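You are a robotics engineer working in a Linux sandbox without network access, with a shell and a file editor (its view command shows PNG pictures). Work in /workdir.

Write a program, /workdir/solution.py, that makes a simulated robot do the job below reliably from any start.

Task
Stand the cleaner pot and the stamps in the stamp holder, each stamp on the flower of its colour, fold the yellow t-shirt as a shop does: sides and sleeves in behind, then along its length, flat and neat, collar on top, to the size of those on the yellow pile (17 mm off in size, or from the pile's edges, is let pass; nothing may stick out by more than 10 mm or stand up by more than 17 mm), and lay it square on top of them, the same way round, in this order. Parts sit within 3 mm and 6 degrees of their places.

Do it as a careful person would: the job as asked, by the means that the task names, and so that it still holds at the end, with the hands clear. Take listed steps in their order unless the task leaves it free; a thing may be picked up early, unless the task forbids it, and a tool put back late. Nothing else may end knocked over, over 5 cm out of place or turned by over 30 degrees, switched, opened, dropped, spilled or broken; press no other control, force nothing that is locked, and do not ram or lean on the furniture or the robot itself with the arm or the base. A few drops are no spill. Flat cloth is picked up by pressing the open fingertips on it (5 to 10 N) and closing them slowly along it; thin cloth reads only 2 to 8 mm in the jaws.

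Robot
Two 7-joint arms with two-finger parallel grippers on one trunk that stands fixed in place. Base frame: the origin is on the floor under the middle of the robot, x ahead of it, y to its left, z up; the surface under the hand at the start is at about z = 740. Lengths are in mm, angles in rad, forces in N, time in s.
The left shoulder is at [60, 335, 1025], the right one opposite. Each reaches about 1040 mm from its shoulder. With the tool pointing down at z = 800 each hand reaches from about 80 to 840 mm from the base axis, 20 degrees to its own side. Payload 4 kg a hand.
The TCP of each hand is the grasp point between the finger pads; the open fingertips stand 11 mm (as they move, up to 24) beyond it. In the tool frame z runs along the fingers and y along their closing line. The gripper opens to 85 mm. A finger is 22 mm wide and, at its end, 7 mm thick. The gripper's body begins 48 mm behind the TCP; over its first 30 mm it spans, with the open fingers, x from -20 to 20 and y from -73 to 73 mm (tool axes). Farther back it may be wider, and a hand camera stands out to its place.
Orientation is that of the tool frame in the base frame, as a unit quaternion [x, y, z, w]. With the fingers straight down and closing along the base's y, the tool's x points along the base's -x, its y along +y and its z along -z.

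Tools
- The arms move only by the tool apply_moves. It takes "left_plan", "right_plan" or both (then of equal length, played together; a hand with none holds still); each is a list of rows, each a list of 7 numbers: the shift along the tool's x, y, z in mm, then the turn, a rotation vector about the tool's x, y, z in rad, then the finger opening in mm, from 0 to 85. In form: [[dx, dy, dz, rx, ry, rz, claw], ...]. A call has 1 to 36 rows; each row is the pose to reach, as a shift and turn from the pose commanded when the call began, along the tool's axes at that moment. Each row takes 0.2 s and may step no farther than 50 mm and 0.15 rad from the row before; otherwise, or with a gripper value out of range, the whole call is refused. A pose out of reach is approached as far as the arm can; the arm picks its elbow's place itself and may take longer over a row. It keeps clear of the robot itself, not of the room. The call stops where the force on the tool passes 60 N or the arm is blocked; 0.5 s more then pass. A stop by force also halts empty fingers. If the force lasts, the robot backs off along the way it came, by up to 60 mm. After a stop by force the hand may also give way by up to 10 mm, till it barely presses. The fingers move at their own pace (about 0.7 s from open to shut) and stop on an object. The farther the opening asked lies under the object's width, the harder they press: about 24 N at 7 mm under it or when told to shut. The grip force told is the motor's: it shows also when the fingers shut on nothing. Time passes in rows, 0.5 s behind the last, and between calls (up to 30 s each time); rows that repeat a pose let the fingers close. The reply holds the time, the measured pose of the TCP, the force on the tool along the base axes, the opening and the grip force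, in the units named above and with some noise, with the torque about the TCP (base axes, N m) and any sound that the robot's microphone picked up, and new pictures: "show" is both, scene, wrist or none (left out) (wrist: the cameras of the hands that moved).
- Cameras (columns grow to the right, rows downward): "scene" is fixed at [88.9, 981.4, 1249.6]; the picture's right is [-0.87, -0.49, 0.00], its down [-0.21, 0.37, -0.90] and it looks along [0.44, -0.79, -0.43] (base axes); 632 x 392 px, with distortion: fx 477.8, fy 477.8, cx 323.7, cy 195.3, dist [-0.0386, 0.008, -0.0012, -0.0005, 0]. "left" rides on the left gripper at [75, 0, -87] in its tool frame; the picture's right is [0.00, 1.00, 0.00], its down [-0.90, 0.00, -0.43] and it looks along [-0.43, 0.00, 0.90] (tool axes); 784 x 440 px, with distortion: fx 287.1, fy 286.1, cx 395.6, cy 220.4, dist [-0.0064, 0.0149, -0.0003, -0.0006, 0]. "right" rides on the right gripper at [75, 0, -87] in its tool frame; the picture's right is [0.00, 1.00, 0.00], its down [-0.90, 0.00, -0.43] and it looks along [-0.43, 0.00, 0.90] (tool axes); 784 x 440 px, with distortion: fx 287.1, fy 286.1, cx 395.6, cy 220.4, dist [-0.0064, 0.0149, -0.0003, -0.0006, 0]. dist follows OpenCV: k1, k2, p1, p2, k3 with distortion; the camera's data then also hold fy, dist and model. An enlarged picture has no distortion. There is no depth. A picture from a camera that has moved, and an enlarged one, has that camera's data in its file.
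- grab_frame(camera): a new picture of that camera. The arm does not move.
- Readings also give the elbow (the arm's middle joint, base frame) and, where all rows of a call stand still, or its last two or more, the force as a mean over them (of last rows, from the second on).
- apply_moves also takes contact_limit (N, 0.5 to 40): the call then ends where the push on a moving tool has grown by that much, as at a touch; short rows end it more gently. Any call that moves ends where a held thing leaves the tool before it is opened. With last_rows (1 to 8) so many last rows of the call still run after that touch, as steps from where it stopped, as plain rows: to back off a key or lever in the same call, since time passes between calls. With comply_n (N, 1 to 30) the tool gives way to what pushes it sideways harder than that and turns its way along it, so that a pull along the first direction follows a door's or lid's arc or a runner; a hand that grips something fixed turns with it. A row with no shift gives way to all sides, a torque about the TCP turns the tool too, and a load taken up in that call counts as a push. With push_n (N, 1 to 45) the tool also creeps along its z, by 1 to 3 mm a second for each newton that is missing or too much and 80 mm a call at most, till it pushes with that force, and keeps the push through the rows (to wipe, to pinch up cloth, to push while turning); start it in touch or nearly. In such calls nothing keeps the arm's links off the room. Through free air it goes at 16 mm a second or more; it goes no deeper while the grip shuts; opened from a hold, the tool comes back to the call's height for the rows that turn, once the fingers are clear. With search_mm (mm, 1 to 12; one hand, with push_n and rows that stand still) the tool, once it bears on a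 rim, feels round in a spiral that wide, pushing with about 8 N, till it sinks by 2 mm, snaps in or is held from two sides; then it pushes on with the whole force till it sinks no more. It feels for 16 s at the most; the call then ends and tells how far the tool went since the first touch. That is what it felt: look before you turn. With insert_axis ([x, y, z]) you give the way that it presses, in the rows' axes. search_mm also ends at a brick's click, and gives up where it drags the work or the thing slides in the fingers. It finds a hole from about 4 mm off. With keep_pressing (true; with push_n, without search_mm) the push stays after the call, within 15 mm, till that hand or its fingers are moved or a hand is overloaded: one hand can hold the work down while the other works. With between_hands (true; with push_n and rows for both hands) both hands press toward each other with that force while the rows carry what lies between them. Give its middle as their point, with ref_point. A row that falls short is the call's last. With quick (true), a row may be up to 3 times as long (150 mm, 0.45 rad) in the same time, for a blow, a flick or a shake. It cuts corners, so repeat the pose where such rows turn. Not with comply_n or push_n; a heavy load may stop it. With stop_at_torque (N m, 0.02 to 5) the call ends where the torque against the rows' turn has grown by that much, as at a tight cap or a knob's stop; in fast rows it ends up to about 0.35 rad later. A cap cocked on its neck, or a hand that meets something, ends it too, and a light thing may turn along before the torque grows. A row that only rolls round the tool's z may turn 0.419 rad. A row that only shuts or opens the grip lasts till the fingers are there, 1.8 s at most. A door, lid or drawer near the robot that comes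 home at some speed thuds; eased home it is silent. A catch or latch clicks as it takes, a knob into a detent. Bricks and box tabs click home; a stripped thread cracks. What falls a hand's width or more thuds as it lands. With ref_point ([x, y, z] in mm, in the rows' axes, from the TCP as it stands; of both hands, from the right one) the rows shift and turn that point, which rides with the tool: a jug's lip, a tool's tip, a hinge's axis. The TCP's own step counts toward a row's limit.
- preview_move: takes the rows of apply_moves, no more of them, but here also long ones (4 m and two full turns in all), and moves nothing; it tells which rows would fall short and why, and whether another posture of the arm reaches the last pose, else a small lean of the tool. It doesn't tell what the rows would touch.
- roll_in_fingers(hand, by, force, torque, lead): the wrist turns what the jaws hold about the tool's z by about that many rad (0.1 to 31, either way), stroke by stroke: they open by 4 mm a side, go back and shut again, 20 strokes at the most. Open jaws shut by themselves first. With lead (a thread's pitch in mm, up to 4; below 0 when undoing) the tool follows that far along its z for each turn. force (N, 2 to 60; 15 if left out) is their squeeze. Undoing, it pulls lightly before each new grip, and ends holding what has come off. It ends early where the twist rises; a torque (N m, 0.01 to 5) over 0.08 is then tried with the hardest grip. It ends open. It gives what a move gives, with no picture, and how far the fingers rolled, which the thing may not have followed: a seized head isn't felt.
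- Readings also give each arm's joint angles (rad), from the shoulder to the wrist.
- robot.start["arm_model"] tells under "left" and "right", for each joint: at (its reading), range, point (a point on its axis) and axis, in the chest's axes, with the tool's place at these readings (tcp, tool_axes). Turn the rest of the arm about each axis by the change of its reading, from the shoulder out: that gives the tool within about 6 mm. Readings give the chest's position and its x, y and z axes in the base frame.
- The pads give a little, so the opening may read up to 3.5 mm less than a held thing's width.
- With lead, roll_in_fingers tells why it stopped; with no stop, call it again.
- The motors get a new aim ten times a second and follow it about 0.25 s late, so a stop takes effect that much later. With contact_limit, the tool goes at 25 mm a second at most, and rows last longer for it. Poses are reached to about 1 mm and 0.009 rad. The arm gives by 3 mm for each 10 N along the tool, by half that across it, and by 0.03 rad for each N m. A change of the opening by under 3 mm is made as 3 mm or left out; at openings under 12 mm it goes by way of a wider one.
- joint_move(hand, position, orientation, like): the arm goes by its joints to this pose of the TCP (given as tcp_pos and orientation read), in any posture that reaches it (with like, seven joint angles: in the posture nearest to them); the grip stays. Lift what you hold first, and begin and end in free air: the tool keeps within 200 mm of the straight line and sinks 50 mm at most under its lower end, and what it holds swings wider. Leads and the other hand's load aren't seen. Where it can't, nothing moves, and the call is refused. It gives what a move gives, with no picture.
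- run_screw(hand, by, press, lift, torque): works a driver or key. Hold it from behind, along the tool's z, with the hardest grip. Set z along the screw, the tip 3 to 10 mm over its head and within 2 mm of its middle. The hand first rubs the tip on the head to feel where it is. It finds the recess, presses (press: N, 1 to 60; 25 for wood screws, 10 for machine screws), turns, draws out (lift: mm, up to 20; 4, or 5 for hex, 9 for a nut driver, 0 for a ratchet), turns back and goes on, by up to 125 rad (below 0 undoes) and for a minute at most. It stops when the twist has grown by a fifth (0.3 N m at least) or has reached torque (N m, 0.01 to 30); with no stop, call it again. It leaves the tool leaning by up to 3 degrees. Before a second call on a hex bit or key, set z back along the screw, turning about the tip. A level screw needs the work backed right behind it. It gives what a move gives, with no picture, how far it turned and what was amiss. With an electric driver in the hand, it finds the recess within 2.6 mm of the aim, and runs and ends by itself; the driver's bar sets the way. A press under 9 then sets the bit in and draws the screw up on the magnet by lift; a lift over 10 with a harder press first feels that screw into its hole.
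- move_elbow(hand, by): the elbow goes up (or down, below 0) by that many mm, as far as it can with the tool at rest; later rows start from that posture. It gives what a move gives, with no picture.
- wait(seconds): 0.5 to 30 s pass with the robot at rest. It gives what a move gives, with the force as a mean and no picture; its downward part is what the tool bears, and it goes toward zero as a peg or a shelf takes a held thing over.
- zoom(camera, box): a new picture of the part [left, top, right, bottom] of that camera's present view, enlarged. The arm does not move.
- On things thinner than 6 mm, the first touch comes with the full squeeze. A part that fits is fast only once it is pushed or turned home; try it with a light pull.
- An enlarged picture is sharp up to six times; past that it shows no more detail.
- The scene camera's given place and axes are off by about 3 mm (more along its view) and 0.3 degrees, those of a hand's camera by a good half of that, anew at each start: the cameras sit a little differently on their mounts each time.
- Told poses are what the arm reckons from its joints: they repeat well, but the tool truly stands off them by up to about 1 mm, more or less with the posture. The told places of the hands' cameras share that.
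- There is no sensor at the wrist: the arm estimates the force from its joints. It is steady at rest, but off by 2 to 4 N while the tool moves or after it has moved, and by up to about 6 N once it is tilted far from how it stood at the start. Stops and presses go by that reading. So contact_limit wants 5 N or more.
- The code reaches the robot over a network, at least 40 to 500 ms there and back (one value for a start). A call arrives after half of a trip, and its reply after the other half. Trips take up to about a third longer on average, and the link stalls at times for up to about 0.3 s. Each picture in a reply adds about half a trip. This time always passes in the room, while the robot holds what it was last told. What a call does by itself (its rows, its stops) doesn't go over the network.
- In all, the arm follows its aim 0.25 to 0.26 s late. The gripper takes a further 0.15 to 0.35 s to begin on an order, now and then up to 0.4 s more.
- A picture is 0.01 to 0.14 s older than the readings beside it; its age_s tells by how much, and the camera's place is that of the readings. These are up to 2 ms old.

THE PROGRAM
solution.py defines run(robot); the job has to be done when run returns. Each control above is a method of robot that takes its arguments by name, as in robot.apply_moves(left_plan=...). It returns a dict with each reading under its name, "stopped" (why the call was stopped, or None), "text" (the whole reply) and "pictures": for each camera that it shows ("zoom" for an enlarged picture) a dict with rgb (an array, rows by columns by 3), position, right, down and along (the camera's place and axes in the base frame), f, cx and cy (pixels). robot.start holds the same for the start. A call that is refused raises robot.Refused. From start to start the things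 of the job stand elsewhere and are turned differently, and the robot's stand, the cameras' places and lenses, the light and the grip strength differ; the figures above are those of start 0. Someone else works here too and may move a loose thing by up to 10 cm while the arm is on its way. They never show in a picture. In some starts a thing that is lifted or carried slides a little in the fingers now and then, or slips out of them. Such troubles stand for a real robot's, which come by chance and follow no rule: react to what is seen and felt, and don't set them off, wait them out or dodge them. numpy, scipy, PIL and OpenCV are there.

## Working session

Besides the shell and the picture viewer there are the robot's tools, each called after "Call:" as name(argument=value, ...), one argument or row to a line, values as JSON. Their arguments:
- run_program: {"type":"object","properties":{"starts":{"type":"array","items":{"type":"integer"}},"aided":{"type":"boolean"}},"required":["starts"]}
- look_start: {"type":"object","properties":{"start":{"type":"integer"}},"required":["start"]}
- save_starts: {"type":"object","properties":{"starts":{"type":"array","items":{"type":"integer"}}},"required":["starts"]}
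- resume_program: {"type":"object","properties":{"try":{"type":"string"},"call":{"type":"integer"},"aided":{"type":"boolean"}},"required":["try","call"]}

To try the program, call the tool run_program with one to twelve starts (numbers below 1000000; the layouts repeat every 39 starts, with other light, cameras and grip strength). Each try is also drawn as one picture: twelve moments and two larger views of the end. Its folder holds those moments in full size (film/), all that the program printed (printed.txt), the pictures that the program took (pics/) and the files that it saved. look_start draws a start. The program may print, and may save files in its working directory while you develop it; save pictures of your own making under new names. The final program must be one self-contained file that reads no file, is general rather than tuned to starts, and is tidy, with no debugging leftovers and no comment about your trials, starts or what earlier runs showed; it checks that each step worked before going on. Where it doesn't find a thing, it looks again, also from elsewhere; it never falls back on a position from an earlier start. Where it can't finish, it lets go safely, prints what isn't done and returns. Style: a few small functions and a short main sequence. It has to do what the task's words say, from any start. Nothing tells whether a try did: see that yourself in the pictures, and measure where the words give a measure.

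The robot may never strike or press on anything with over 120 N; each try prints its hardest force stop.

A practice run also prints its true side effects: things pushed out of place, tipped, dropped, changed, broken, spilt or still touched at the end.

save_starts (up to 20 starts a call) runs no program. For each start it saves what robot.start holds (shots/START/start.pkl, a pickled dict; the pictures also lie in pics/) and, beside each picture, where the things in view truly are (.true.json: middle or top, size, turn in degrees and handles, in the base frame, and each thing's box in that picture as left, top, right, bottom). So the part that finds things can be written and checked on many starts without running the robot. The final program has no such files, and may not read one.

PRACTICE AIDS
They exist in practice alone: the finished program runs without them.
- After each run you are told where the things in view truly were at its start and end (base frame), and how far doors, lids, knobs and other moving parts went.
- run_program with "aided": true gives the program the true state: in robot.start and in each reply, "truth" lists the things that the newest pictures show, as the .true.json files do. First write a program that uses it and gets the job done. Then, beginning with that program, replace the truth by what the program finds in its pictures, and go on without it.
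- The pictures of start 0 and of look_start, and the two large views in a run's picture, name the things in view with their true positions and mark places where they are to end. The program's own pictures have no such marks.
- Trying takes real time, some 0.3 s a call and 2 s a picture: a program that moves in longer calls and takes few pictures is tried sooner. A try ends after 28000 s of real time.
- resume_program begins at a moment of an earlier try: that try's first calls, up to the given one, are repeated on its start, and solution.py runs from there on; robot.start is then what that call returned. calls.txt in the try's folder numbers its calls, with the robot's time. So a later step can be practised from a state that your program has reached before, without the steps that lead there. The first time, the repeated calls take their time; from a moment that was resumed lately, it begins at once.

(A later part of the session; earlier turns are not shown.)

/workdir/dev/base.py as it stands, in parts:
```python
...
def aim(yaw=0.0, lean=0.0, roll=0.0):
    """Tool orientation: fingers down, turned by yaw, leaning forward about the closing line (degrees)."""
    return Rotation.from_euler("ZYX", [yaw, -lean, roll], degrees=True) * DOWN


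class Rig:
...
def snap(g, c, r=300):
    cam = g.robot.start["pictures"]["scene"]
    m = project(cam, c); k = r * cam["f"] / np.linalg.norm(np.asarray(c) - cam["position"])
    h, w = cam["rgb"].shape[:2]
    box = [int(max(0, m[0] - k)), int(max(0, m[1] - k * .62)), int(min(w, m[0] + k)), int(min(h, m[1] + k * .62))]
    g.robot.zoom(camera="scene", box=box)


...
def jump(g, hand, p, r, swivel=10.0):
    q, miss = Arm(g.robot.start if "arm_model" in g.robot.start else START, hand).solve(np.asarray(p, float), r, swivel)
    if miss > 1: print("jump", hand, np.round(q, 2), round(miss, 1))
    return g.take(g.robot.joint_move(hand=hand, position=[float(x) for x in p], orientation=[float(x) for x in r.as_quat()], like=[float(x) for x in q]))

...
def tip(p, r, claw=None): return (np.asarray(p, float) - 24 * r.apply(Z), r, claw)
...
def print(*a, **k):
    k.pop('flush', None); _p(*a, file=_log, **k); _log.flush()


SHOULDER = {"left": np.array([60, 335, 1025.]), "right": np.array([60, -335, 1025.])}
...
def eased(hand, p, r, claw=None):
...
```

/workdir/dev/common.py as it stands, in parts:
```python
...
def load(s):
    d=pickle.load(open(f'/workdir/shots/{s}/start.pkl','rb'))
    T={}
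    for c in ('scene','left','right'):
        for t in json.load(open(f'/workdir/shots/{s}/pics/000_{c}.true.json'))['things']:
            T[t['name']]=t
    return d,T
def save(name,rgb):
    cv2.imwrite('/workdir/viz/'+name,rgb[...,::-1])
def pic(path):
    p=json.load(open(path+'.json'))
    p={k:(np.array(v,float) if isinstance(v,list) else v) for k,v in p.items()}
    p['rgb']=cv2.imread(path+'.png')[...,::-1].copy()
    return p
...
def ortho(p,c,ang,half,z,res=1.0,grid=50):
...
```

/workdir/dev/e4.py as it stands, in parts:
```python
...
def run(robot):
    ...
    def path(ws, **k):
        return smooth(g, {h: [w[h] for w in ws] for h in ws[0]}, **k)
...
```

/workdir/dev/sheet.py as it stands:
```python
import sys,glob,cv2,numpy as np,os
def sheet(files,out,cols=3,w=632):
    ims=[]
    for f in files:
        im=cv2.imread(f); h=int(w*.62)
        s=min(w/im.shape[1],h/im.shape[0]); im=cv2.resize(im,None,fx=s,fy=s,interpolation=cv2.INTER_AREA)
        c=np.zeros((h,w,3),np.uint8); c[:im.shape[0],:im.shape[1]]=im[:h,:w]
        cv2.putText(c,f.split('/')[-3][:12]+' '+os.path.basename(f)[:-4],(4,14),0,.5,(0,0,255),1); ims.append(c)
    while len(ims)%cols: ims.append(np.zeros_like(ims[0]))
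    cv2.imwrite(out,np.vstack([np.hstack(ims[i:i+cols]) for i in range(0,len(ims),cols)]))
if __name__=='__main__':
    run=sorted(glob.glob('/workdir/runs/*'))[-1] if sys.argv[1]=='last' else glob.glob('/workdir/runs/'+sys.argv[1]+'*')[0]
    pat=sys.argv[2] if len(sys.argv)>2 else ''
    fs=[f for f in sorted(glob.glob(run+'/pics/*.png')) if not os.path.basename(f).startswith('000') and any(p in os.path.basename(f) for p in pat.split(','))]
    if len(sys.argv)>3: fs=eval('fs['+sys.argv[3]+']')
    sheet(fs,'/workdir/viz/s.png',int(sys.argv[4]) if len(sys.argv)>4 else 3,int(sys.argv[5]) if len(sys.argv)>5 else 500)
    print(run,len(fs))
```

Call:
run_program(
  starts=[0,13,4,8,34,32],
  aided=true,
)

```text
start 0: the program ran to its end; ended at 81 s after 25 calls; force stops 0; side effects: none; picture: runs/009_start0/film.png
truly, at the start (base frame, mm): red fabric stamp middle [400.0, 541.0, 764.0], turned -64.0 degrees; blue fabric stamp middle [437.0, 249.0, 764.0], turned -86.0 degrees; green fabric stamp middle [364.0, 431.0, 764.0], turned -52.0 degrees; purple fabric stamp middle [446.0, 479.0, 764.0], turned -11.0 degrees; pink fabric stamp middle [440.0, 320.0, 764.0], turned -90.0 degrees; orange fabric stamp middle [479.0, 381.0, 764.0], turned -86.0 degrees; cleaner pot middle [707.0, -271.0, 769.0], turned 169.0 degrees; yellow t-shirt middle [576.0, 1.0, 742.0], its own corners (two of the hem, then the upper outer ends) [[321.0, 129.0, 742.0], [373.0, -200.0, 742.0], [729.0, -230.0, 743.0], [650.0, 268.0, 743.0]], the middle of its top edge [776.0, 33.0, 742.0], 100% lying open; stamp holder middle [621.0, 400.0, 751.0], turned -90.0 degrees
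truly, at the end (base frame, mm): red fabric stamp middle [400.0, 541.0, 764.0], turned -64.0 degrees; blue fabric stamp middle [437.0, 249.0, 764.0], turned -86.0 degrees; green fabric stamp middle [364.0, 431.0, 764.0], turned -52.0 degrees; purple fabric stamp middle [446.0, 479.0, 764.0], turned -11.0 degrees; pink fabric stamp middle [440.0, 320.0, 764.0], turned -90.0 degrees; orange fabric stamp middle [479.0, 381.0, 764.0], turned -86.0 degrees; cleaner pot middle [707.0, -271.0, 769.0], turned 169.0 degrees; yellow t-shirt middle [554.0, -16.0, 758.0], its own corners (two of the hem, then the upper outer ends) [[662.0, 40.0, 746.0], [644.0, -33.0, 750.0], [602.0, -14.0, 754.0], [600.0, -70.0, 759.0]], the middle of its top edge [652.0, -42.0, 745.0], 25% lying open; folded yellow t-shirt middle [490.0, -423.0, 771.0], turned -72.0 degrees

start 13: the program ran to its end; ended at 107 s after 34 calls; force stops 0; side effects: none; picture: runs/009_start13/film.png
truly, at the start (base frame, mm): red fabric stamp middle [514.0, 565.0, 764.0], turned 35.0 degrees; blue fabric stamp middle [439.0, 225.0, 764.0], turned -91.0 degrees; green fabric stamp middle [397.0, 399.0, 764.0], turned 159.0 degrees; purple fabric stamp middle [423.0, 475.0, 764.0], turned -53.0 degrees; pink fabric stamp middle [421.0, 320.0, 764.0], turned -67.0 degrees; orange fabric stamp middle [504.0, 429.0, 764.0], turned -95.0 degrees; cleaner pot middle [876.0, -381.0, 769.0], turned 89.0 degrees; yellow t-shirt middle [626.0, 1.0, 742.0], its own corners (two of the hem, then the upper outer ends) [[371.0, 129.0, 742.0], [423.0, -200.0, 742.0], [779.0, -231.0, 743.0], [700.0, 268.0, 743.0]], the middle of its top edge [826.0, 33.0, 742.0], 100% lying open; stamp holder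 middle [671.0, 400.0, 751.0], turned -90.0 degrees
truly, at the end (base frame, mm): red fabric stamp middle [514.0, 565.0, 764.0], turned 35.0 degrees; blue fabric stamp middle [437.0, 225.0, 764.0], turned -91.0 degrees; green fabric stamp middle [397.0, 399.0, 764.0], turned 159.0 degrees; purple fabric stamp middle [423.0, 475.0, 764.0], turned -53.0 degrees; pink fabric stamp middle [421.0, 320.0, 764.0], turned -67.0 degrees; orange fabric stamp middle [504.0, 429.0, 764.0], turned -95.0 degrees; cleaner pot middle [876.0, -381.0, 769.0], turned 89.0 degrees; yellow t-shirt middle [631.0, -342.0, 799.0], its own corners (two of the hem, then the upper outer ends) [[761.0, -275.0, 769.0], [672.0, -378.0, 793.0], [657.0, -366.0, 795.0], [719.0, -253.0, 741.0]], the middle of its top edge [713.0, -371.0, 783.0], 25% lying open; folded yellow t-shirt middle [629.0, -352.0, 771.0], turned -103.0 degrees; folded yellow t-shirt middle [625.0, -362.0, 750.0], turned -106.0 degrees

start 4: the program ran to its end; ended at 94 s after 29 calls; force stops 0; side effects: none; picture: runs/009_start4/film.png
truly, at the start (base frame, mm): red fabric stamp middle [401.0, 403.0, 764.0], turned -86.0 degrees; blue fabric stamp middle [425.0, 159.0, 764.0], turned -100.0 degrees; green fabric stamp middle [417.0, 335.0, 764.0], turned -52.0 degrees; purple fabric stamp middle [488.0, 391.0, 764.0], turned -159.0 degrees; pink fabric stamp middle [427.0, 251.0, 764.0], turned 51.0 degrees; orange fabric stamp middle [535.0, 279.0, 764.0], turned -125.0 degrees; cleaner pot middle [792.0, -491.0, 769.0], turned -177.0 degrees; yellow t-shirt middle [626.0, -99.0, 742.0], its own corners (two of the hem, then the upper outer ends) [[371.0, 29.0, 742.0], [423.0, -300.0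, 742.0], [779.0, -331.0, 743.0], [700.0, 168.0, 743.0]], the middle of its top edge [826.0, -67.0, 742.0], 100% lying open; stamp holder middle [671.0, 300.0, 751.0], turned -90.0 degrees; folded yellow t-shirt middle [575.0, -456.0, 771.0], turned -90.0 degrees; leaflet middle [906.0, 339.0, 873.0], turned -91.0 degrees; folded yellow t-shirt middle [574.0, -465.0, 750.0], turned -93.0 degrees
truly, at the end (base frame, mm): red fabric stamp middle [401.0, 403.0, 764.0], turned -86.0 degrees; blue fabric stamp middle [425.0, 159.0, 764.0], turned -100.0 degrees; green fabric stamp middle [417.0, 335.0, 764.0], turned -52.0 degrees; purple fabric stamp middle [488.0, 391.0, 764.0], turned -159.0 degrees; pink fabric stamp middle [427.0, 251.0, 764.0], turned 51.0 degrees; orange fabric stamp middle [535.0, 279.0, 764.0], turned -125.0 degrees; cleaner pot middle [792.0, -491.0, 769.0], turned -177.0 degrees; yellow t-shirt middle [584.0, -451.0, 796.0], its own corners (two of the hem, then the upper outer ends) [[697.0, -381.0, 758.0], [596.0, -506.0, 783.0], [620.0, -443.0, 787.0], [632.0, -334.0, 741.0]], the middle of its top edge [673.0, -518.0, 789.0], 28% lying open; folded yellow t-shirt middle [575.0, -456.0, 771.0], turned -90.0 degrees; folded yellow t-shirt middle [574.0, -465.0, 750.0], turned -93.0 degrees

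start 8: the program ran to its end; ended at 135 s after 34 calls; force stops 0; side effects: none; picture: runs/009_start8/film.png
truly, at the start (base frame, mm): red fabric stamp middle [444.0, 577.0, 764.0], turned -95.0 degrees; blue fabric stamp middle [391.0, 245.0, 764.0], turned -133.0 degrees; green fabric stamp middle [346.0, 413.0, 764.0], turned -51.0 degrees; purple fabric stamp middle [433.0, 495.0, 764.0], turned -89.0 degrees; pink fabric stamp middle [393.0, 314.0, 764.0], turned -69.0 degrees; orange fabric stamp middle [326.0, 301.0, 764.0], turned -8.0 degrees; cleaner pot middle [791.0, -247.0, 769.0], turned -76.0 degrees; yellow t-shirt middle [526.0, 1.0, 742.0], its own corners (two of the hem, then the upper outer ends) [[271.0, 129.0, 742.0], [323.0, -200.0, 742.0], [679.0, -230.0, 743.0], [600.0, 268.0, 743.0]], the middle of its top edge [726.0, 33.0, 742.0], 100% lying open; stamp holder middle [571.0, 400.0, 751.0], turned -90.0 degrees; folded yellow t-shirt middle [415.0, -313.0, 771.0], turned -89.0 degrees; folded yellow t-shirt middle [414.0, -321.0, 750.0], turned -92.0 degrees; leaflet middle [839.0, 390.0, 873.0], turned -89.0 degrees
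truly, at the end (base frame, mm): red fabric stamp middle [444.0, 577.0, 764.0], turned -95.0 degrees; blue fabric stamp middle [391.0, 245.0, 764.0], turned -133.0 degrees; green fabric stamp middle [346.0, 413.0, 764.0], turned -51.0 degrees; purple fabric stamp middle [433.0, 495.0, 764.0], turned -89.0 degrees; pink fabric stamp middle [393.0, 314.0, 764.0], turned -69.0 degrees; orange fabric stamp middle [326.0, 301.0, 764.0], turned -8.0 degrees; cleaner pot middle [791.0, -247.0, 769.0], turned -76.0 degrees; yellow t-shirt middle [504.0, -297.0, 797.0], its own corners (two of the hem, then the upper outer ends) [[540.0, -198.0, 742.0], [505.0, -195.0, 772.0], [470.0, -365.0, 782.0], [544.0, -265.0, 745.0]], the middle of its top edge [609.0, -317.0, 753.0], 26% lying open; folded yellow t-shirt middle [415.0, -313.0, 771.0], turned -89.0 degrees; folded yellow t-shirt middle [414.0, -321.0, 750.0], turned -92.0 degrees; stamp holder middle [571.0, 400.0, 751.0], turned -90.0 degrees

start 34: the program ran to its end; ended at 82 s after 25 calls; force stops 0; side effects: none; picture: runs/009_start34/film.png
truly, at the start (base frame, mm): red fabric stamp middle [330.0, 434.0, 764.0], turned -86.0 degrees; blue fabric stamp middle [376.0, 99.0, 764.0], turned -106.0 degrees; green fabric stamp middle [323.0, 360.0, 764.0], turned -38.0 degrees; purple fabric stamp middle [417.0, 427.0, 764.0], turned -97.0 degrees; pink fabric stamp middle [391.0, 184.0, 764.0], turned 145.0 degrees; orange fabric stamp middle [404.0, 310.0, 764.0], turned -108.0 degrees; cleaner pot middle [750.0, -382.0, 769.0], turned 77.0 degrees; yellow t-shirt middle [526.0, -99.0, 742.0], its own corners (two of the hem, then the upper outer ends) [[271.0, 29.0, 742.0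], [323.0, -300.0, 742.0], [679.0, -330.0, 743.0], [600.0, 168.0, 743.0]], the middle of its top edge [726.0, -67.0, 742.0], 100% lying open; stamp holder middle [571.0, 300.0, 751.0], turned -90.0 degrees; folded yellow t-shirt middle [479.0, -421.0, 771.0], turned -99.0 degrees; folded yellow t-shirt middle [476.0, -435.0, 750.0], turned -101.0 degrees
truly, at the end (base frame, mm): red fabric stamp middle [330.0, 434.0, 764.0], turned -86.0 degrees; blue fabric stamp middle [371.0, 99.0, 764.0], turned -105.0 degrees; green fabric stamp middle [323.0, 360.0, 764.0], turned -38.0 degrees; purple fabric stamp middle [417.0, 427.0, 764.0], turned -97.0 degrees; pink fabric stamp middle [391.0, 184.0, 764.0], turned 145.0 degrees; orange fabric stamp middle [404.0, 310.0, 764.0], turned -108.0 degrees; cleaner pot middle [750.0, -382.0, 769.0], turned 77.0 degrees; yellow t-shirt middle [526.0, -432.0, 805.0], its own corners (two of the hem, then the upper outer ends) [[559.0, -393.0, 785.0], [578.0, -458.0, 785.0], [545.0, -436.0, 798.0], [593.0, -447.0, 741.0]], the middle of its top edge [620.0, -467.0, 753.0], 22% lying open; folded yellow t-shirt middle [479.0, -421.0, 771.0], turned -99.0 degrees; folded yellow t-shirt middle [476.0, -435.0, 750.0], turned -101.0 degrees

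start 32: the program ran to its end; ended at 83 s after 24 calls; force stops 0; side effects: none; picture: runs/009_start32/film.png
truly, at the start (base frame, mm): red fabric stamp middle [413.0, 539.0, 764.0], turned -47.0 degrees; blue fabric stamp middle [415.0, 200.0, 764.0], turned -135.0 degrees; green fabric stamp middle [477.0, 320.0, 764.0], turned -46.0 degrees; purple fabric stamp middle [565.0, 554.0, 764.0], turned -4.0 degrees; pink fabric stamp middle [408.0, 313.0, 764.0], turned -49.0 degrees; orange fabric stamp middle [363.0, 383.0, 764.0], turned -133.0 degrees; cleaner pot middle [804.0, -182.0, 769.0], turned 26.0 degrees; yellow t-shirt middle [576.0, 1.0, 742.0], its own corners (two of the hem, then the upper outer ends) [[321.0, 129.0, 742.0], [373.0, -200.0, 742.0], [729.0, -230.0, 743.0], [650.0, 268.0, 743.0]], the middle of its top edge [776.0, 33.0, 742.0], 100% lying open; stamp holder middle [621.0, 400.0, 751.0], turned -90.0 degrees; leaflet middle [861.0, 448.0, 873.0], turned -84.0 degrees; folded yellow t-shirt middle [471.0, -427.0, 771.0], turned -90.0 degrees; folded yellow t-shirt middle [470.0, -437.0, 750.0], turned -93.0 degrees
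truly, at the end (base frame, mm): red fabric stamp middle [413.0, 539.0, 764.0], turned -47.0 degrees; blue fabric stamp middle [413.0, 200.0, 764.0], turned -134.0 degrees; green fabric stamp middle [477.0, 320.0, 764.0], turned -46.0 degrees; purple fabric stamp middle [565.0, 554.0, 764.0], turned -4.0 degrees; pink fabric stamp middle [408.0, 313.0, 764.0], turned -49.0 degrees; orange fabric stamp middle [363.0, 383.0, 764.0], turned -133.0 degrees; cleaner pot middle [804.0, -182.0, 769.0], turned 26.0 degrees; yellow t-shirt middle [497.0, -431.0, 795.0], its own corners (two of the hem, then the upper outer ends) [[584.0, -350.0, 784.0], [576.0, -513.0, 756.0], [585.0, -448.0, 782.0], [553.0, -439.0, 792.0]], the middle of its top edge [595.0, -397.0, 773.0], 30% lying open; folded yellow t-shirt middle [471.0, -427.0, 771.0], turned -90.0 degrees; folded yellow t-shirt middle [470.0, -437.0, 750.0], turned -93.0 degrees
```

```bash
cd /workdir; for d in runs/009*; do echo $d; grep -E "^(var|\[|end top|folded top|sides top|pinch|touch|\{)" $d/log.txt | sed -e 's/f\[[^]]*\]//g' -e 's/\.0//g' -e 's/  */ /g' | cut -c1-210; tail -1 $d/log.txt | cut -c1-30; done
```

```text
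runs/009_start0
var 1 mode 1 D 30
{'name': 'folded yellow t-shirt', 'centre': [490, -423, 771], 'size': [189, 229, 21], 'yaw': -72, 'tilt': 0, 'foot_top_z': [761, 782]}
touch t=19.9 real=34 l: [723. 117.1 767.7] w28.1 r: [354.4 58.8 766. ] w28.3
pinch t=29.4 real=150 l: [724. 116.9 767.8] w4.8 r: [355.3 59.1 766.6] w3.9
sides top 765 c [[699, -180, 749], [659, 262, 745], [515, 238, 748], [512, -181, 756]] own [[573, -183, 742], [631, -181, 742], [540, 157, 741], [655, 163, 748]] neck [605, 246, 742] 0.55
touch t=54.6 real=445 l: [ 318.5 200.7 1120.8] w36.1 r: [596.8 30.3 765.9] w36.1
pinch t=62.5 real=493 l: [ 318.5 200.7 1120.8] w36.1 r: [596.7 31.1 766.5] w6
end top 781 c [[675, -91, 753], [659, 55, 761], [461, 64, 760], [473, -108, 750]] own [[662, 40, 746], [644, -33, 750], [602, -14, 754], [600, -70, 759]] neck [652, -42, 745] 0.25
end t=80.5 real=636 l: [ 318.6
runs/009_start13
var 2 mode 0 D 60
{'name': 'folded yellow t-shirt', 'centre': [629, -352, 771], 'size': [189, 229, 21], 'yaw': -103, 'tilt': 0, 'foot_top_z': [761, 782]}
touch t=20.4 real=35 l: [772.4 116. 767.4] w28.1 r: [405.5 58.8 766.6] w28.4
pinch t=30.1 real=155 l: [772.7 115.8 767.5] w4 r: [406.8 60.7 767. ] w4.3
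sides top 767 c [[701, -179, 748], [674, 246, 750], [517, 236, 753], [514, -182, 756]] own [[575, -183, 742], [632, -179, 742], [546, 162, 741], [657, 162, 748]] neck [605, 246, 742] 0.54
touch t=51.5 real=421 l: [528.1 30.1 769.2] w36.7 r: [665.4 32. 769.1] w36.4
pinch t=60.6 real=512 l: [528.7 30.6 770. ] w6.8 r: [665.7 32.2 768.8] w4.9
['left hand out of reach, approached as far as the arm can: row 6 (row 6: joint 4 at its end (1 is at the shoulder); short by 20 mm and 0 rad)']
folded top 798 c [[634, -128, 745], [630, 109, 751], [450, 73, 762], [456, -110, 755]] own [[654, 71, 748], [641, -119, 747], [623, -74, 758], [618, -18, 746]] neck [658, -15, 742] 0.31
touch t=86.4 real=665 l: [ 319.1 199.6 1121.1] w36 r: [451.9 -81.8 767.9] w50.4
pinch t=91.3 real=707 l: [ 319. 199.6 1121.1] w36 r: [452.9 -82. 767.2] w3.6
end top 837 c [[760, -270, 780], [644, -250, 748], [502, -411, 793], [690, -448, 792]] own [[761, -275, 769], [672, -378, 793], [657, -366, 795], [719, -253, 741]] neck [713, -371, 783] 0.25
end t=106.3 real=795 l: [ 319.
runs/009_start32
var 6 mode 0 D 0
{'name': 'folded yellow t-shirt', 'centre': [471, -427, 771], 'size': [189, 229, 21], 'yaw': -90, 'tilt': 0, 'foot_top_z': [761, 782]}
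touch t=20.1 real=33 l: [722.3 116.7 767.8] w28.4 r: [355.1 58.4 766.5] w28.1
pinch t=28.8 real=138 l: [722.1 116.5 767.8] w3.6 r: [356.1 59.3 766.5] w4.3
sides top 765 c [[700, -178, 748], [662, 261, 742], [514, 234, 741], [514, -182, 745]] own [[572, -182, 742], [632, -180, 742], [575, 151, 741], [652, 162, 748]] neck [607, 247, 742] 0.53
['left hand out of reach, approached as far as the arm can: row 7 (row 7: the arm would meet the other arm; short by 14 mm and 017 rad)']
touch t=53.5 real=327 l: [521. 35.2 768.6] w36.4 r: [657.7 29.9 769. ] w35.6
pinch t=62.2 real=413 l: [522. 35.3 769. ] w5.9 r: [658.4 29.5 768.3] w2
['left hand out of reach, approached as far as the arm can: row 4 (row 4: the arm would meet the other arm; short by 17 mm and 0 rad)']
['right hand out of reach, approached as far as the arm can: row 23 (row 23: joint 4 at its end (1 is at the shoulder); short by 24 mm and 0 rad)']
folded top 818 c [[594, -535, 770], [569, -308, 796], [379, -357, 803], [398, -517, 807]] own [[584, -350, 784], [576, -513, 756], [585, -448, 782], [553, -439, 792]] neck [595, -397, 773] 0.3
folded t=82.4 real=547 l: [ 31
runs/009_start34
var 5 mode 1 D 60
{'name': 'folded yellow t-shirt', 'centre': [479, -421, 771], 'size': [189, 229, 21], 'yaw': -99, 'tilt': 0, 'foot_top_z': [761, 782]}
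touch t=22.9 real=39 l: [671.8 16.3 767.5] w28.1 r: [304.9 -40.5 766.3] w28.5
pinch t=31.7 real=148 l: [673.7 14.4 767.4] w3.7 r: [305.9 -39.8 766.3] w4.4
['right hand out of reach, approached as far as the arm can: row 10 (row 10: joint 1, 4 at its end (1 is at the shoulder); short by 14 mm and 0 rad)']
['right hand out of reach, approached as far as the arm can: row 4 (row 4: joint 1, 4 at its end (1 is at the shoulder); short by 5 mm and 0 rad)']
sides top 765 c [[666, -274, 748], [610, 167, 742], [470, 139, 750], [478, -282, 747]] own [[536, -281, 742], [597, -277, 742], [497, 60, 741], [609, 66, 748]] neck [558, 149, 742] 0.53
touch t=58.7 real=428 l: [ 317.5 200.8 1120.5] w36.3 r: [556.1 -66.9 766. ] w35.9
pinch t=66.5 real=498 l: [ 317.3 200.8 1120.5] w36.3 r: [556.4 -65.3 766.5] w5.2
['right hand out of reach, approached as far as the arm can: row 10 (row 10: joint 3, 4 at its end (1 is at the shoulder); short by 20 mm and 0 rad)']
['right hand out of reach, approached as far as the arm can: row 7 (row 7: joint 3, 4, 7 at its end (1 is at the shoulder); short by 38 mm and 0 rad)']
['right hand out of reach, approached as far as the arm can: row 1 (row 1: joint 4, 7 at its end (1 is at the shoulder); short by 3 mm and 07 rad)']
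end top 860 c [[621, -505, 742], [624, -342, 751], [451, -384, 842], [426, -495, 825]] own [[559, -393, 785], [578, -458, 785], [545, -436, 798], [593, -447, 741]] neck [620, -467, 753] 0.22
end t=82.1 real=622 l: [ 317.5
runs/009_start4
var 3 mode 1 D 0
{'name': 'folded yellow t-shirt', 'centre': [575, -456, 771], 'size': [189, 229, 21], 'yaw': -90, 'tilt': 0, 'foot_top_z': [761, 782]}
touch t=19.2 real=34 l: [770.5 16.6 767.9] w27.6 r: [405.4 -40.8 766.1] w28.8
pinch t=31.8 real=206 l: [772.9 15.8 767.9] w3.6 r: [406. -39.7 766.2] w4.4
sides top 762 c [[692, -278, 742], [670, 151, 750], [513, 136, 743], [513, -282, 756]] own [[575, -283, 742], [624, -280, 742], [569, 51, 741], [652, 64, 747]] neck [603, 146, 742] 0.5
touch t=54.4 real=420 l: [526.5 -69.5 769.5] w36.4 r: [660.3 -69.6 768.6] w36.4
pinch t=63.8 real=497 l: [529.1 -71.6 770.5] w8.4 r: [661.1 -68.5 768.3] w6
end top 834 c [[703, -385, 767], [622, -302, 748], [467, -538, 796], [598, -546, 796]] own [[697, -381, 758], [596, -506, 783], [620, -443, 787], [632, -334, 741]] neck [673, -518, 789] 0.28
end t=94.1 real=728 l: [ 317.8
runs/009_start8
var 4 mode 0 D 30
{'name': 'folded yellow t-shirt', 'centre': [415, -313, 771], 'size': [189, 229, 21], 'yaw': -89, 'tilt': 0, 'foot_top_z': [761, 782]}
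touch t=20.9 real=32 l: [671.8 117.1 767.6] w28.3 r: [305.2 59.7 768.8] w28.1
pinch t=43.5 real=246 l: [672.1 116.8 767.6] w3.6 r: [305.5 59.9 766.4] w1.9
['left hand out of reach, approached as far as the arm can: row 6 (row 6: joint 4 at its end (1 is at the shoulder); short by 13 mm and 0 rad)']
sides top 781 c [[630, -176, 745], [626, 250, 761], [467, 236, 741], [468, -179, 751]] own [[535, -170, 742], [547, -131, 742], [530, 161, 741], [611, 162, 763]] neck [560, 253, 742] 0.54
touch t=72.5 real=425 l: [479.9 61.8 767.5] w36.5 r: [606.9 62. 770.1] w36
pinch t=81.7 real=514 l: [480.8 62.4 768.2] w4.3 r: [607.5 62.9 768.9] w1.9
['left hand out of reach, approached as far as the arm can: row 5 (row 5: joint 4 at its end (1 is at the shoulder); short by 16 mm and 0 rad)']
['left hand out of reach, approached as far as the arm can: row 1 (row 1: joint 4 at its end (1 is at the shoulder); short by 24 mm and 087 rad)']
folded top 807 c [[588, -144, 769], [542, 113, 741], [405, 63, 753], [422, -113, 757]] own [[581, 44, 742], [530, -56, 741], [594, -114, 745], [564, 13, 749]] neck [587, -5, 774] 0.32
touch t=111.4 real=697 l: [393.1 54.7 792.2] w36.5 r: [409.5 -19.5 778.1] w49.9
pinch t=116.5 real=721 l: [392.6 55.3 791.5] w36.5 r: [408.6 -18.4 776. ] w2.4
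['right hand out of reach, approached as far as the arm can: row 6 (row 6: joint 4 at its end (1 is at the shoulder); short by 4 mm and 0 rad)']
end top 848 c [[609, -317, 753], [453, -166, 757], [379, -315, 821], [508, -428, 765]] own [[540, -198, 742], [505, -195, 772], [470, -365, 782], [544, -265, 745]] neck [609, -317, 753] 0.26
end t=133.9 real=808 l: [393.2
```

```bash
cd /workdir; python3 - <<'E'
import sys,glob; sys.path.insert(0,'dev')
from sheet import sheet
fs=[]
for s,idx in ((0,[1,-3,-2,-1]),(13,[3,4,5,-1]),(4,[1,3,4,5]),(32,[3,4,5,2]),(4,[6,7,-1,-1])):
    f=sorted(glob.glob(f'/workdir/runs/009_start{s}/pics/*.png')); f=[x for x in f if '/000_' not in x]
    print(s,[x.split('/')[-1] for x in f])
    fs+=[f[min(i,len(f)-1)] for i in idx]
sheet(fs,'viz/s.png',4,440)
E
```

```text
0 ['003_right.png', '014_zoom.png', '020_right.png', '030_zoom.png', '034_zoom.png', '036_right.png']
13 ['003_right.png', '013_zoom.png', '019_right.png', '026_zoom.png', '031_zoom.png', '034_right.png', '041_zoom.png', '045_zoom.png', '047_right.png']
4 ['003_right.png', '014_zoom.png', '020_right.png', '027_zoom.png', '032_zoom.png', '035_zoom.png', '039_zoom.png', '041_right.png']
32 ['003_right.png', '013_zoom.png', '019_right.png', '026_zoom.png', '032_zoom.png', '034_right.png']
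4 ['003_right.png', '014_zoom.png', '020_right.png', '027_zoom.png', '032_zoom.png', '035_zoom.png', '039_zoom.png', '041_right.png']
```

View /workdir/viz/s.png

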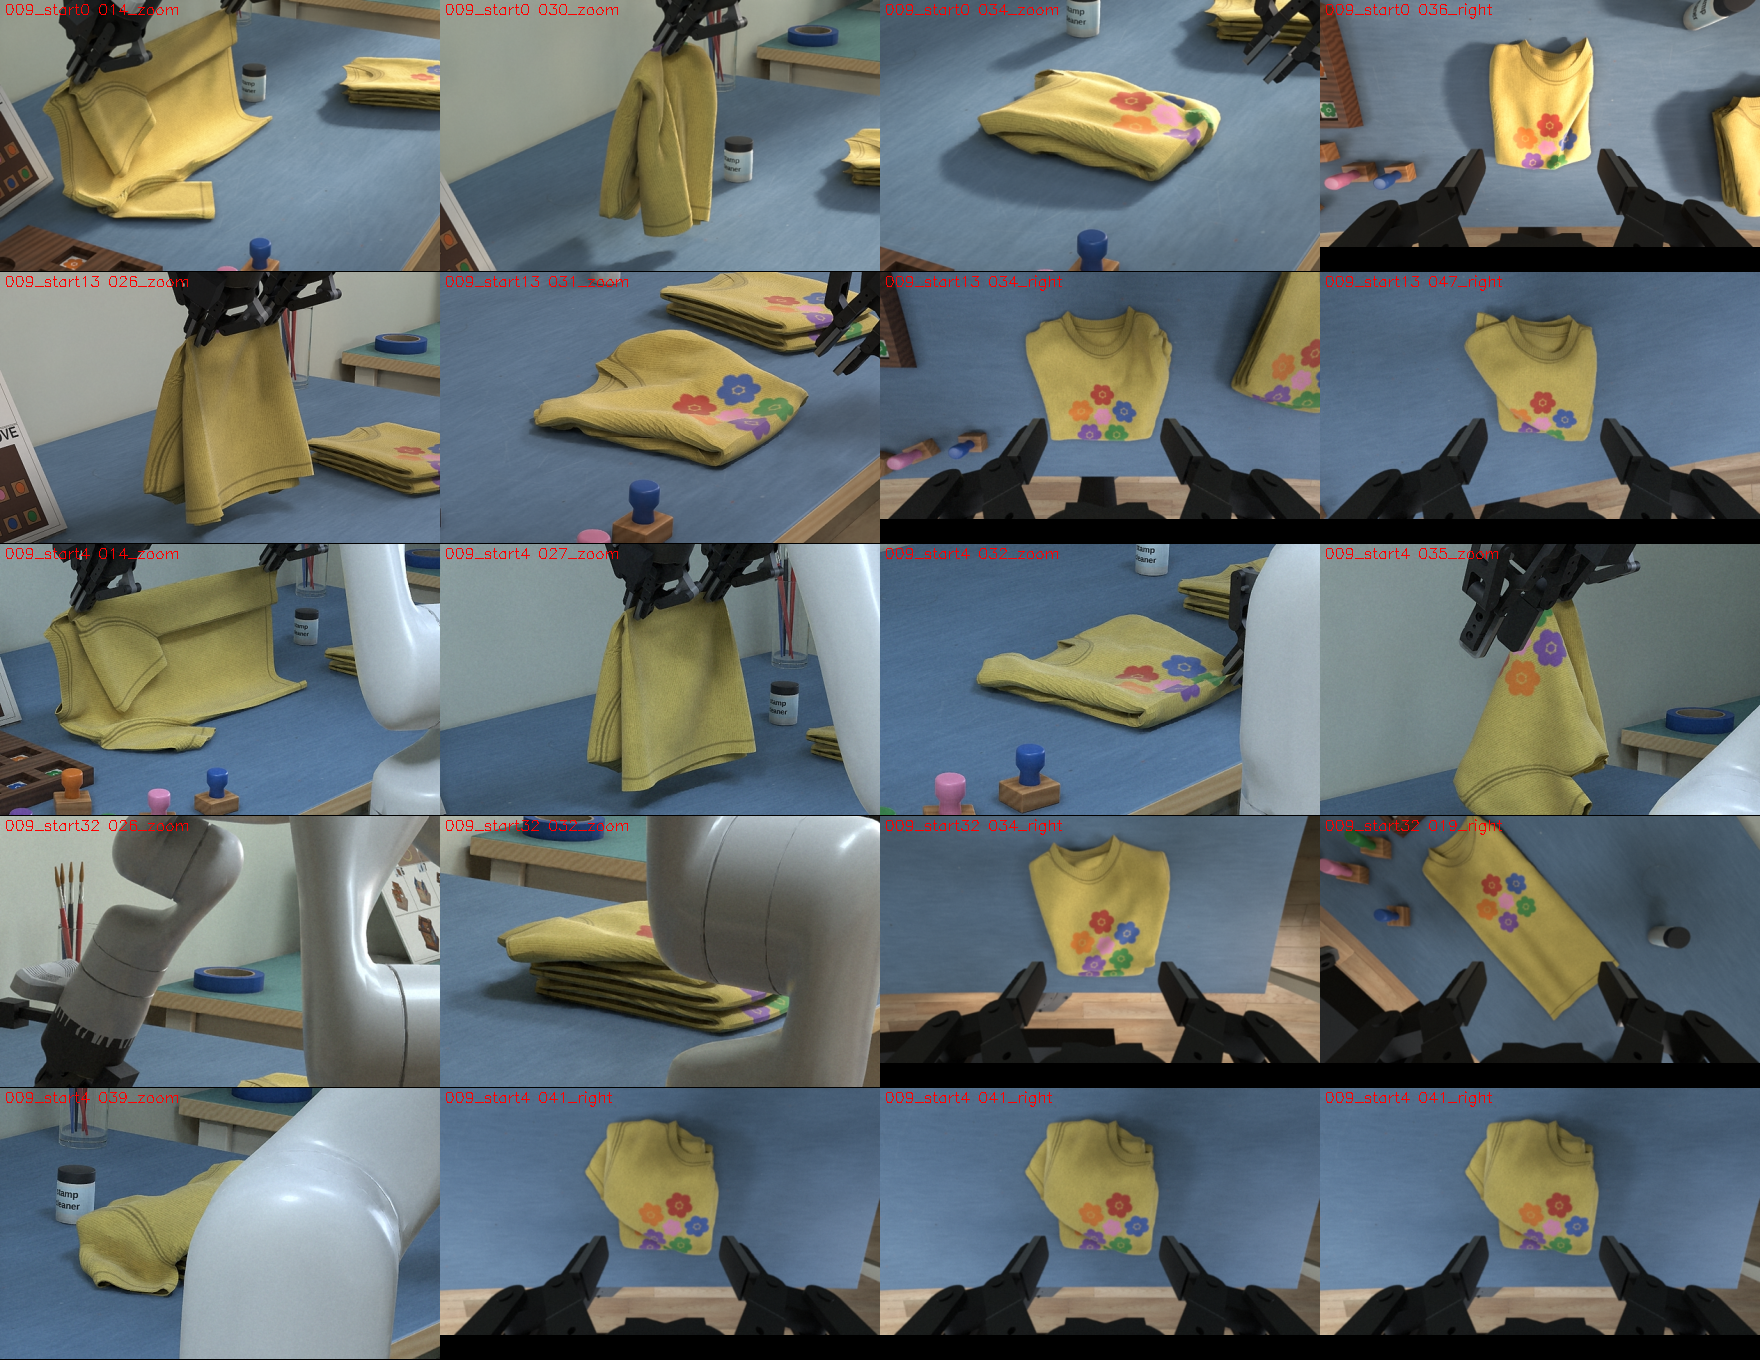

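```bash
cd /workdir/dev; cat > piles.py <<'E'
from common import *
out=[];ims=[]
for s in range(39):
    d,T=load(s); xs,ys=T['yellow t-shirt']['centre'][:2]
    best=None
    for c in ('scene','right'):
        o=ortho(d['pictures'][c],(xs-50,ys-430),0,(260,230),775,res=4,grid=0)
        h=cv2.cvtColor(o,cv2.COLOR_RGB2HSV); m=((h[...,0]>18)&(h[...,0]<35)&(h[...,1]>90)&(h[...,2]>70)).astype(np.uint8)
        m[:,:8]=0
        m=cv2.morphologyEx(m,cv2.MORPH_CLOSE,np.ones((13,13))); m=cv2.morphologyEx(m,cv2.MORPH_OPEN,np.ones((15,15)))
        n,l,st,ce=cv2.connectedComponentsWithStats(m)
        if n>1:
            k=1+st[1:,4].argmax()
            cand=(abs(st[k,4]-2700),xs-50+260-4*ce[k,1],ys-430+230-4*ce[k,0])
            if best is None or cand<best: best=cand
    if best: 
        x,y=best[1:]; print(s,(int(xs),int(ys)),(round(x),round(y)),'dx',round(x-xs),'dy',round(y-ys),'farleft',round(np.hypot(x+100-60,y+70-335)),'nearleft',round(np.hypot(x-100-60,y+70-335)),'?' if best[0]>700 else '')
d,T=load(23)
ims=[load(s)[0]['pictures']['scene']['rgb'] for s in (23,12,27,35,24,30)]
save('o.png',np.vstack([np.hstack(ims[:3]),np.hstack(ims[3:])]))
E
python3 piles.py
```

```text
0 (576, 1) (485, -418) dx -91 dy -419 farleft 862 nearleft 757 
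1 (626, 51) (545, -298) dx -81 dy -349 farleft 812 nearleft 682 
2 (526, -99) (488, -447) dx -38 dy -348 farleft 886 nearleft 784 ?
3 (576, -99) (490, -517) dx -86 dy -418 farleft 945 nearleft 849 
4 (626, -99) (574, -442) dx -52 dy -343 farleft 937 nearleft 819 
5 (526, 51) (407, -275) dx -119 dy -326 farleft 701 nearleft 594 
6 (576, -99) (509, -518) dx -67 dy -419 farleft 956 nearleft 857 
7 (526, 1) (488, -373) dx -38 dy -374 farleft 828 nearleft 717 
8 (526, 1) (403, -313) dx -123 dy -314 farleft 728 nearleft 627 
9 (569, 41) (442, -291) dx -127 dy -332 farleft 736 nearleft 623 
10 (526, -49) (462, -445) dx -64 dy -396 farleft 870 nearleft 771 
11 (576, -99) (476, -469) dx -100 dy -370 farleft 897 nearleft 799 
12 (676, -149) (605, -569) dx -71 dy -420 farleft 1055 nearleft 945 
13 (626, 1) (586, -319) dx -40 dy -320 farleft 856 nearleft 723 
14 (626, -49) (515, -482) dx -111 dy -433 farleft 931 nearleft 827 
15 (626, -49) (530, -415) dx -96 dy -366 farleft 887 nearleft 774 ?
16 (576, -99) (482, -508) dx -94 dy -409 farleft 932 nearleft 837 
17 (576, -99) (523, -507) dx -53 dy -408 farleft 955 nearleft 853 
18 (676, 1) (576, -323) dx -100 dy -324 farleft 852 nearleft 721 
19 (676, -49) (561, -413) dx -115 dy -364 farleft 906 nearleft 788 
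20 (676, 1) (626, -367) dx -50 dy -368 farleft 919 nearleft 786 
21 (576, -99) (519, -487) dx -57 dy -388 farleft 937 nearleft 833 
22 (514, -46) (417, -421) dx -97 dy -375 farleft 824 nearleft 732 
23 (726, -149) (632, -521) dx -94 dy -372 farleft 1034 nearleft 916 
24 (676, -99) (622, -499) dx -54 dy -400 farleft 1011 nearleft 893 
25 (618, -34) (541, -377) dx -77 dy -343 farleft 866 nearleft 746 
26 (526, -149) (451, -473) dx -75 dy -324 farleft 886 nearleft 793 ?
27 (626, -149) (565, -546) dx -61 dy -397 farleft 1012 nearleft 907 
28 (676, -49) (567, -478) dx -109 dy -429 farleft 960 nearleft 847 
29 (526, -49) (424, -447) dx -102 dy -398 farleft 849 nearleft 759 
30 (662, -113) (582, -441) dx -80 dy -328 farleft 941 nearleft 823 
31 (576, 1) (494, -331) dx -82 dy -332 farleft 800 nearleft 683 
32 (576, 1) (471, -405) dx -105 dy -406 farleft 843 nearleft 739 ?
33 (626, -49) (552, -497) dx -74 dy -448 farleft 965 nearleft 857 
34 (526, -99) (485, -417) dx -41 dy -318 farleft 861 nearleft 756 
35 (626, -149) (561, -585) dx -65 dy -436 farleft 1041 nearleft 940 
36 (626, -149) (589, -511) dx -37 dy -362 farleft 999 nearleft 887 
37 (676, 51) (544, -310) dx -132 dy -361 farleft 820 nearleft 692 
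38 (576, 51) (449, -335) dx -127 dy -386 farleft 774 nearleft 666 
```

```bash
cd /workdir
cd dev; cat > plan0.py <<'E'
from common import *
from base import aim, heading, Z, SHOULDER, Rotation
import re,subprocess
P={}
for l in subprocess.run(['python3','piles.py'],capture_output=True,text=True).stdout.splitlines():
    n=list(map(int,re.findall(r'-?\d+',l))); P[n[0]]=n[1:5]
json.dump(P,open('layouts.json','w'))
d,T=load(10)
ims=[]
for s in (10,11,16,9):
    d,T=load(s); xs,ys=T['yellow t-shirt']['centre'][:2]
    ims.append(ortho(d['pictures']['scene'],(xs+100,ys),0,(500,1000),740,res=2.5,grid=200))
save('o.png',np.vstack([np.hstack(ims[:2]),np.hstack(ims[2:])]))
E
python3 plan0.py
```

```text
(no output)
```

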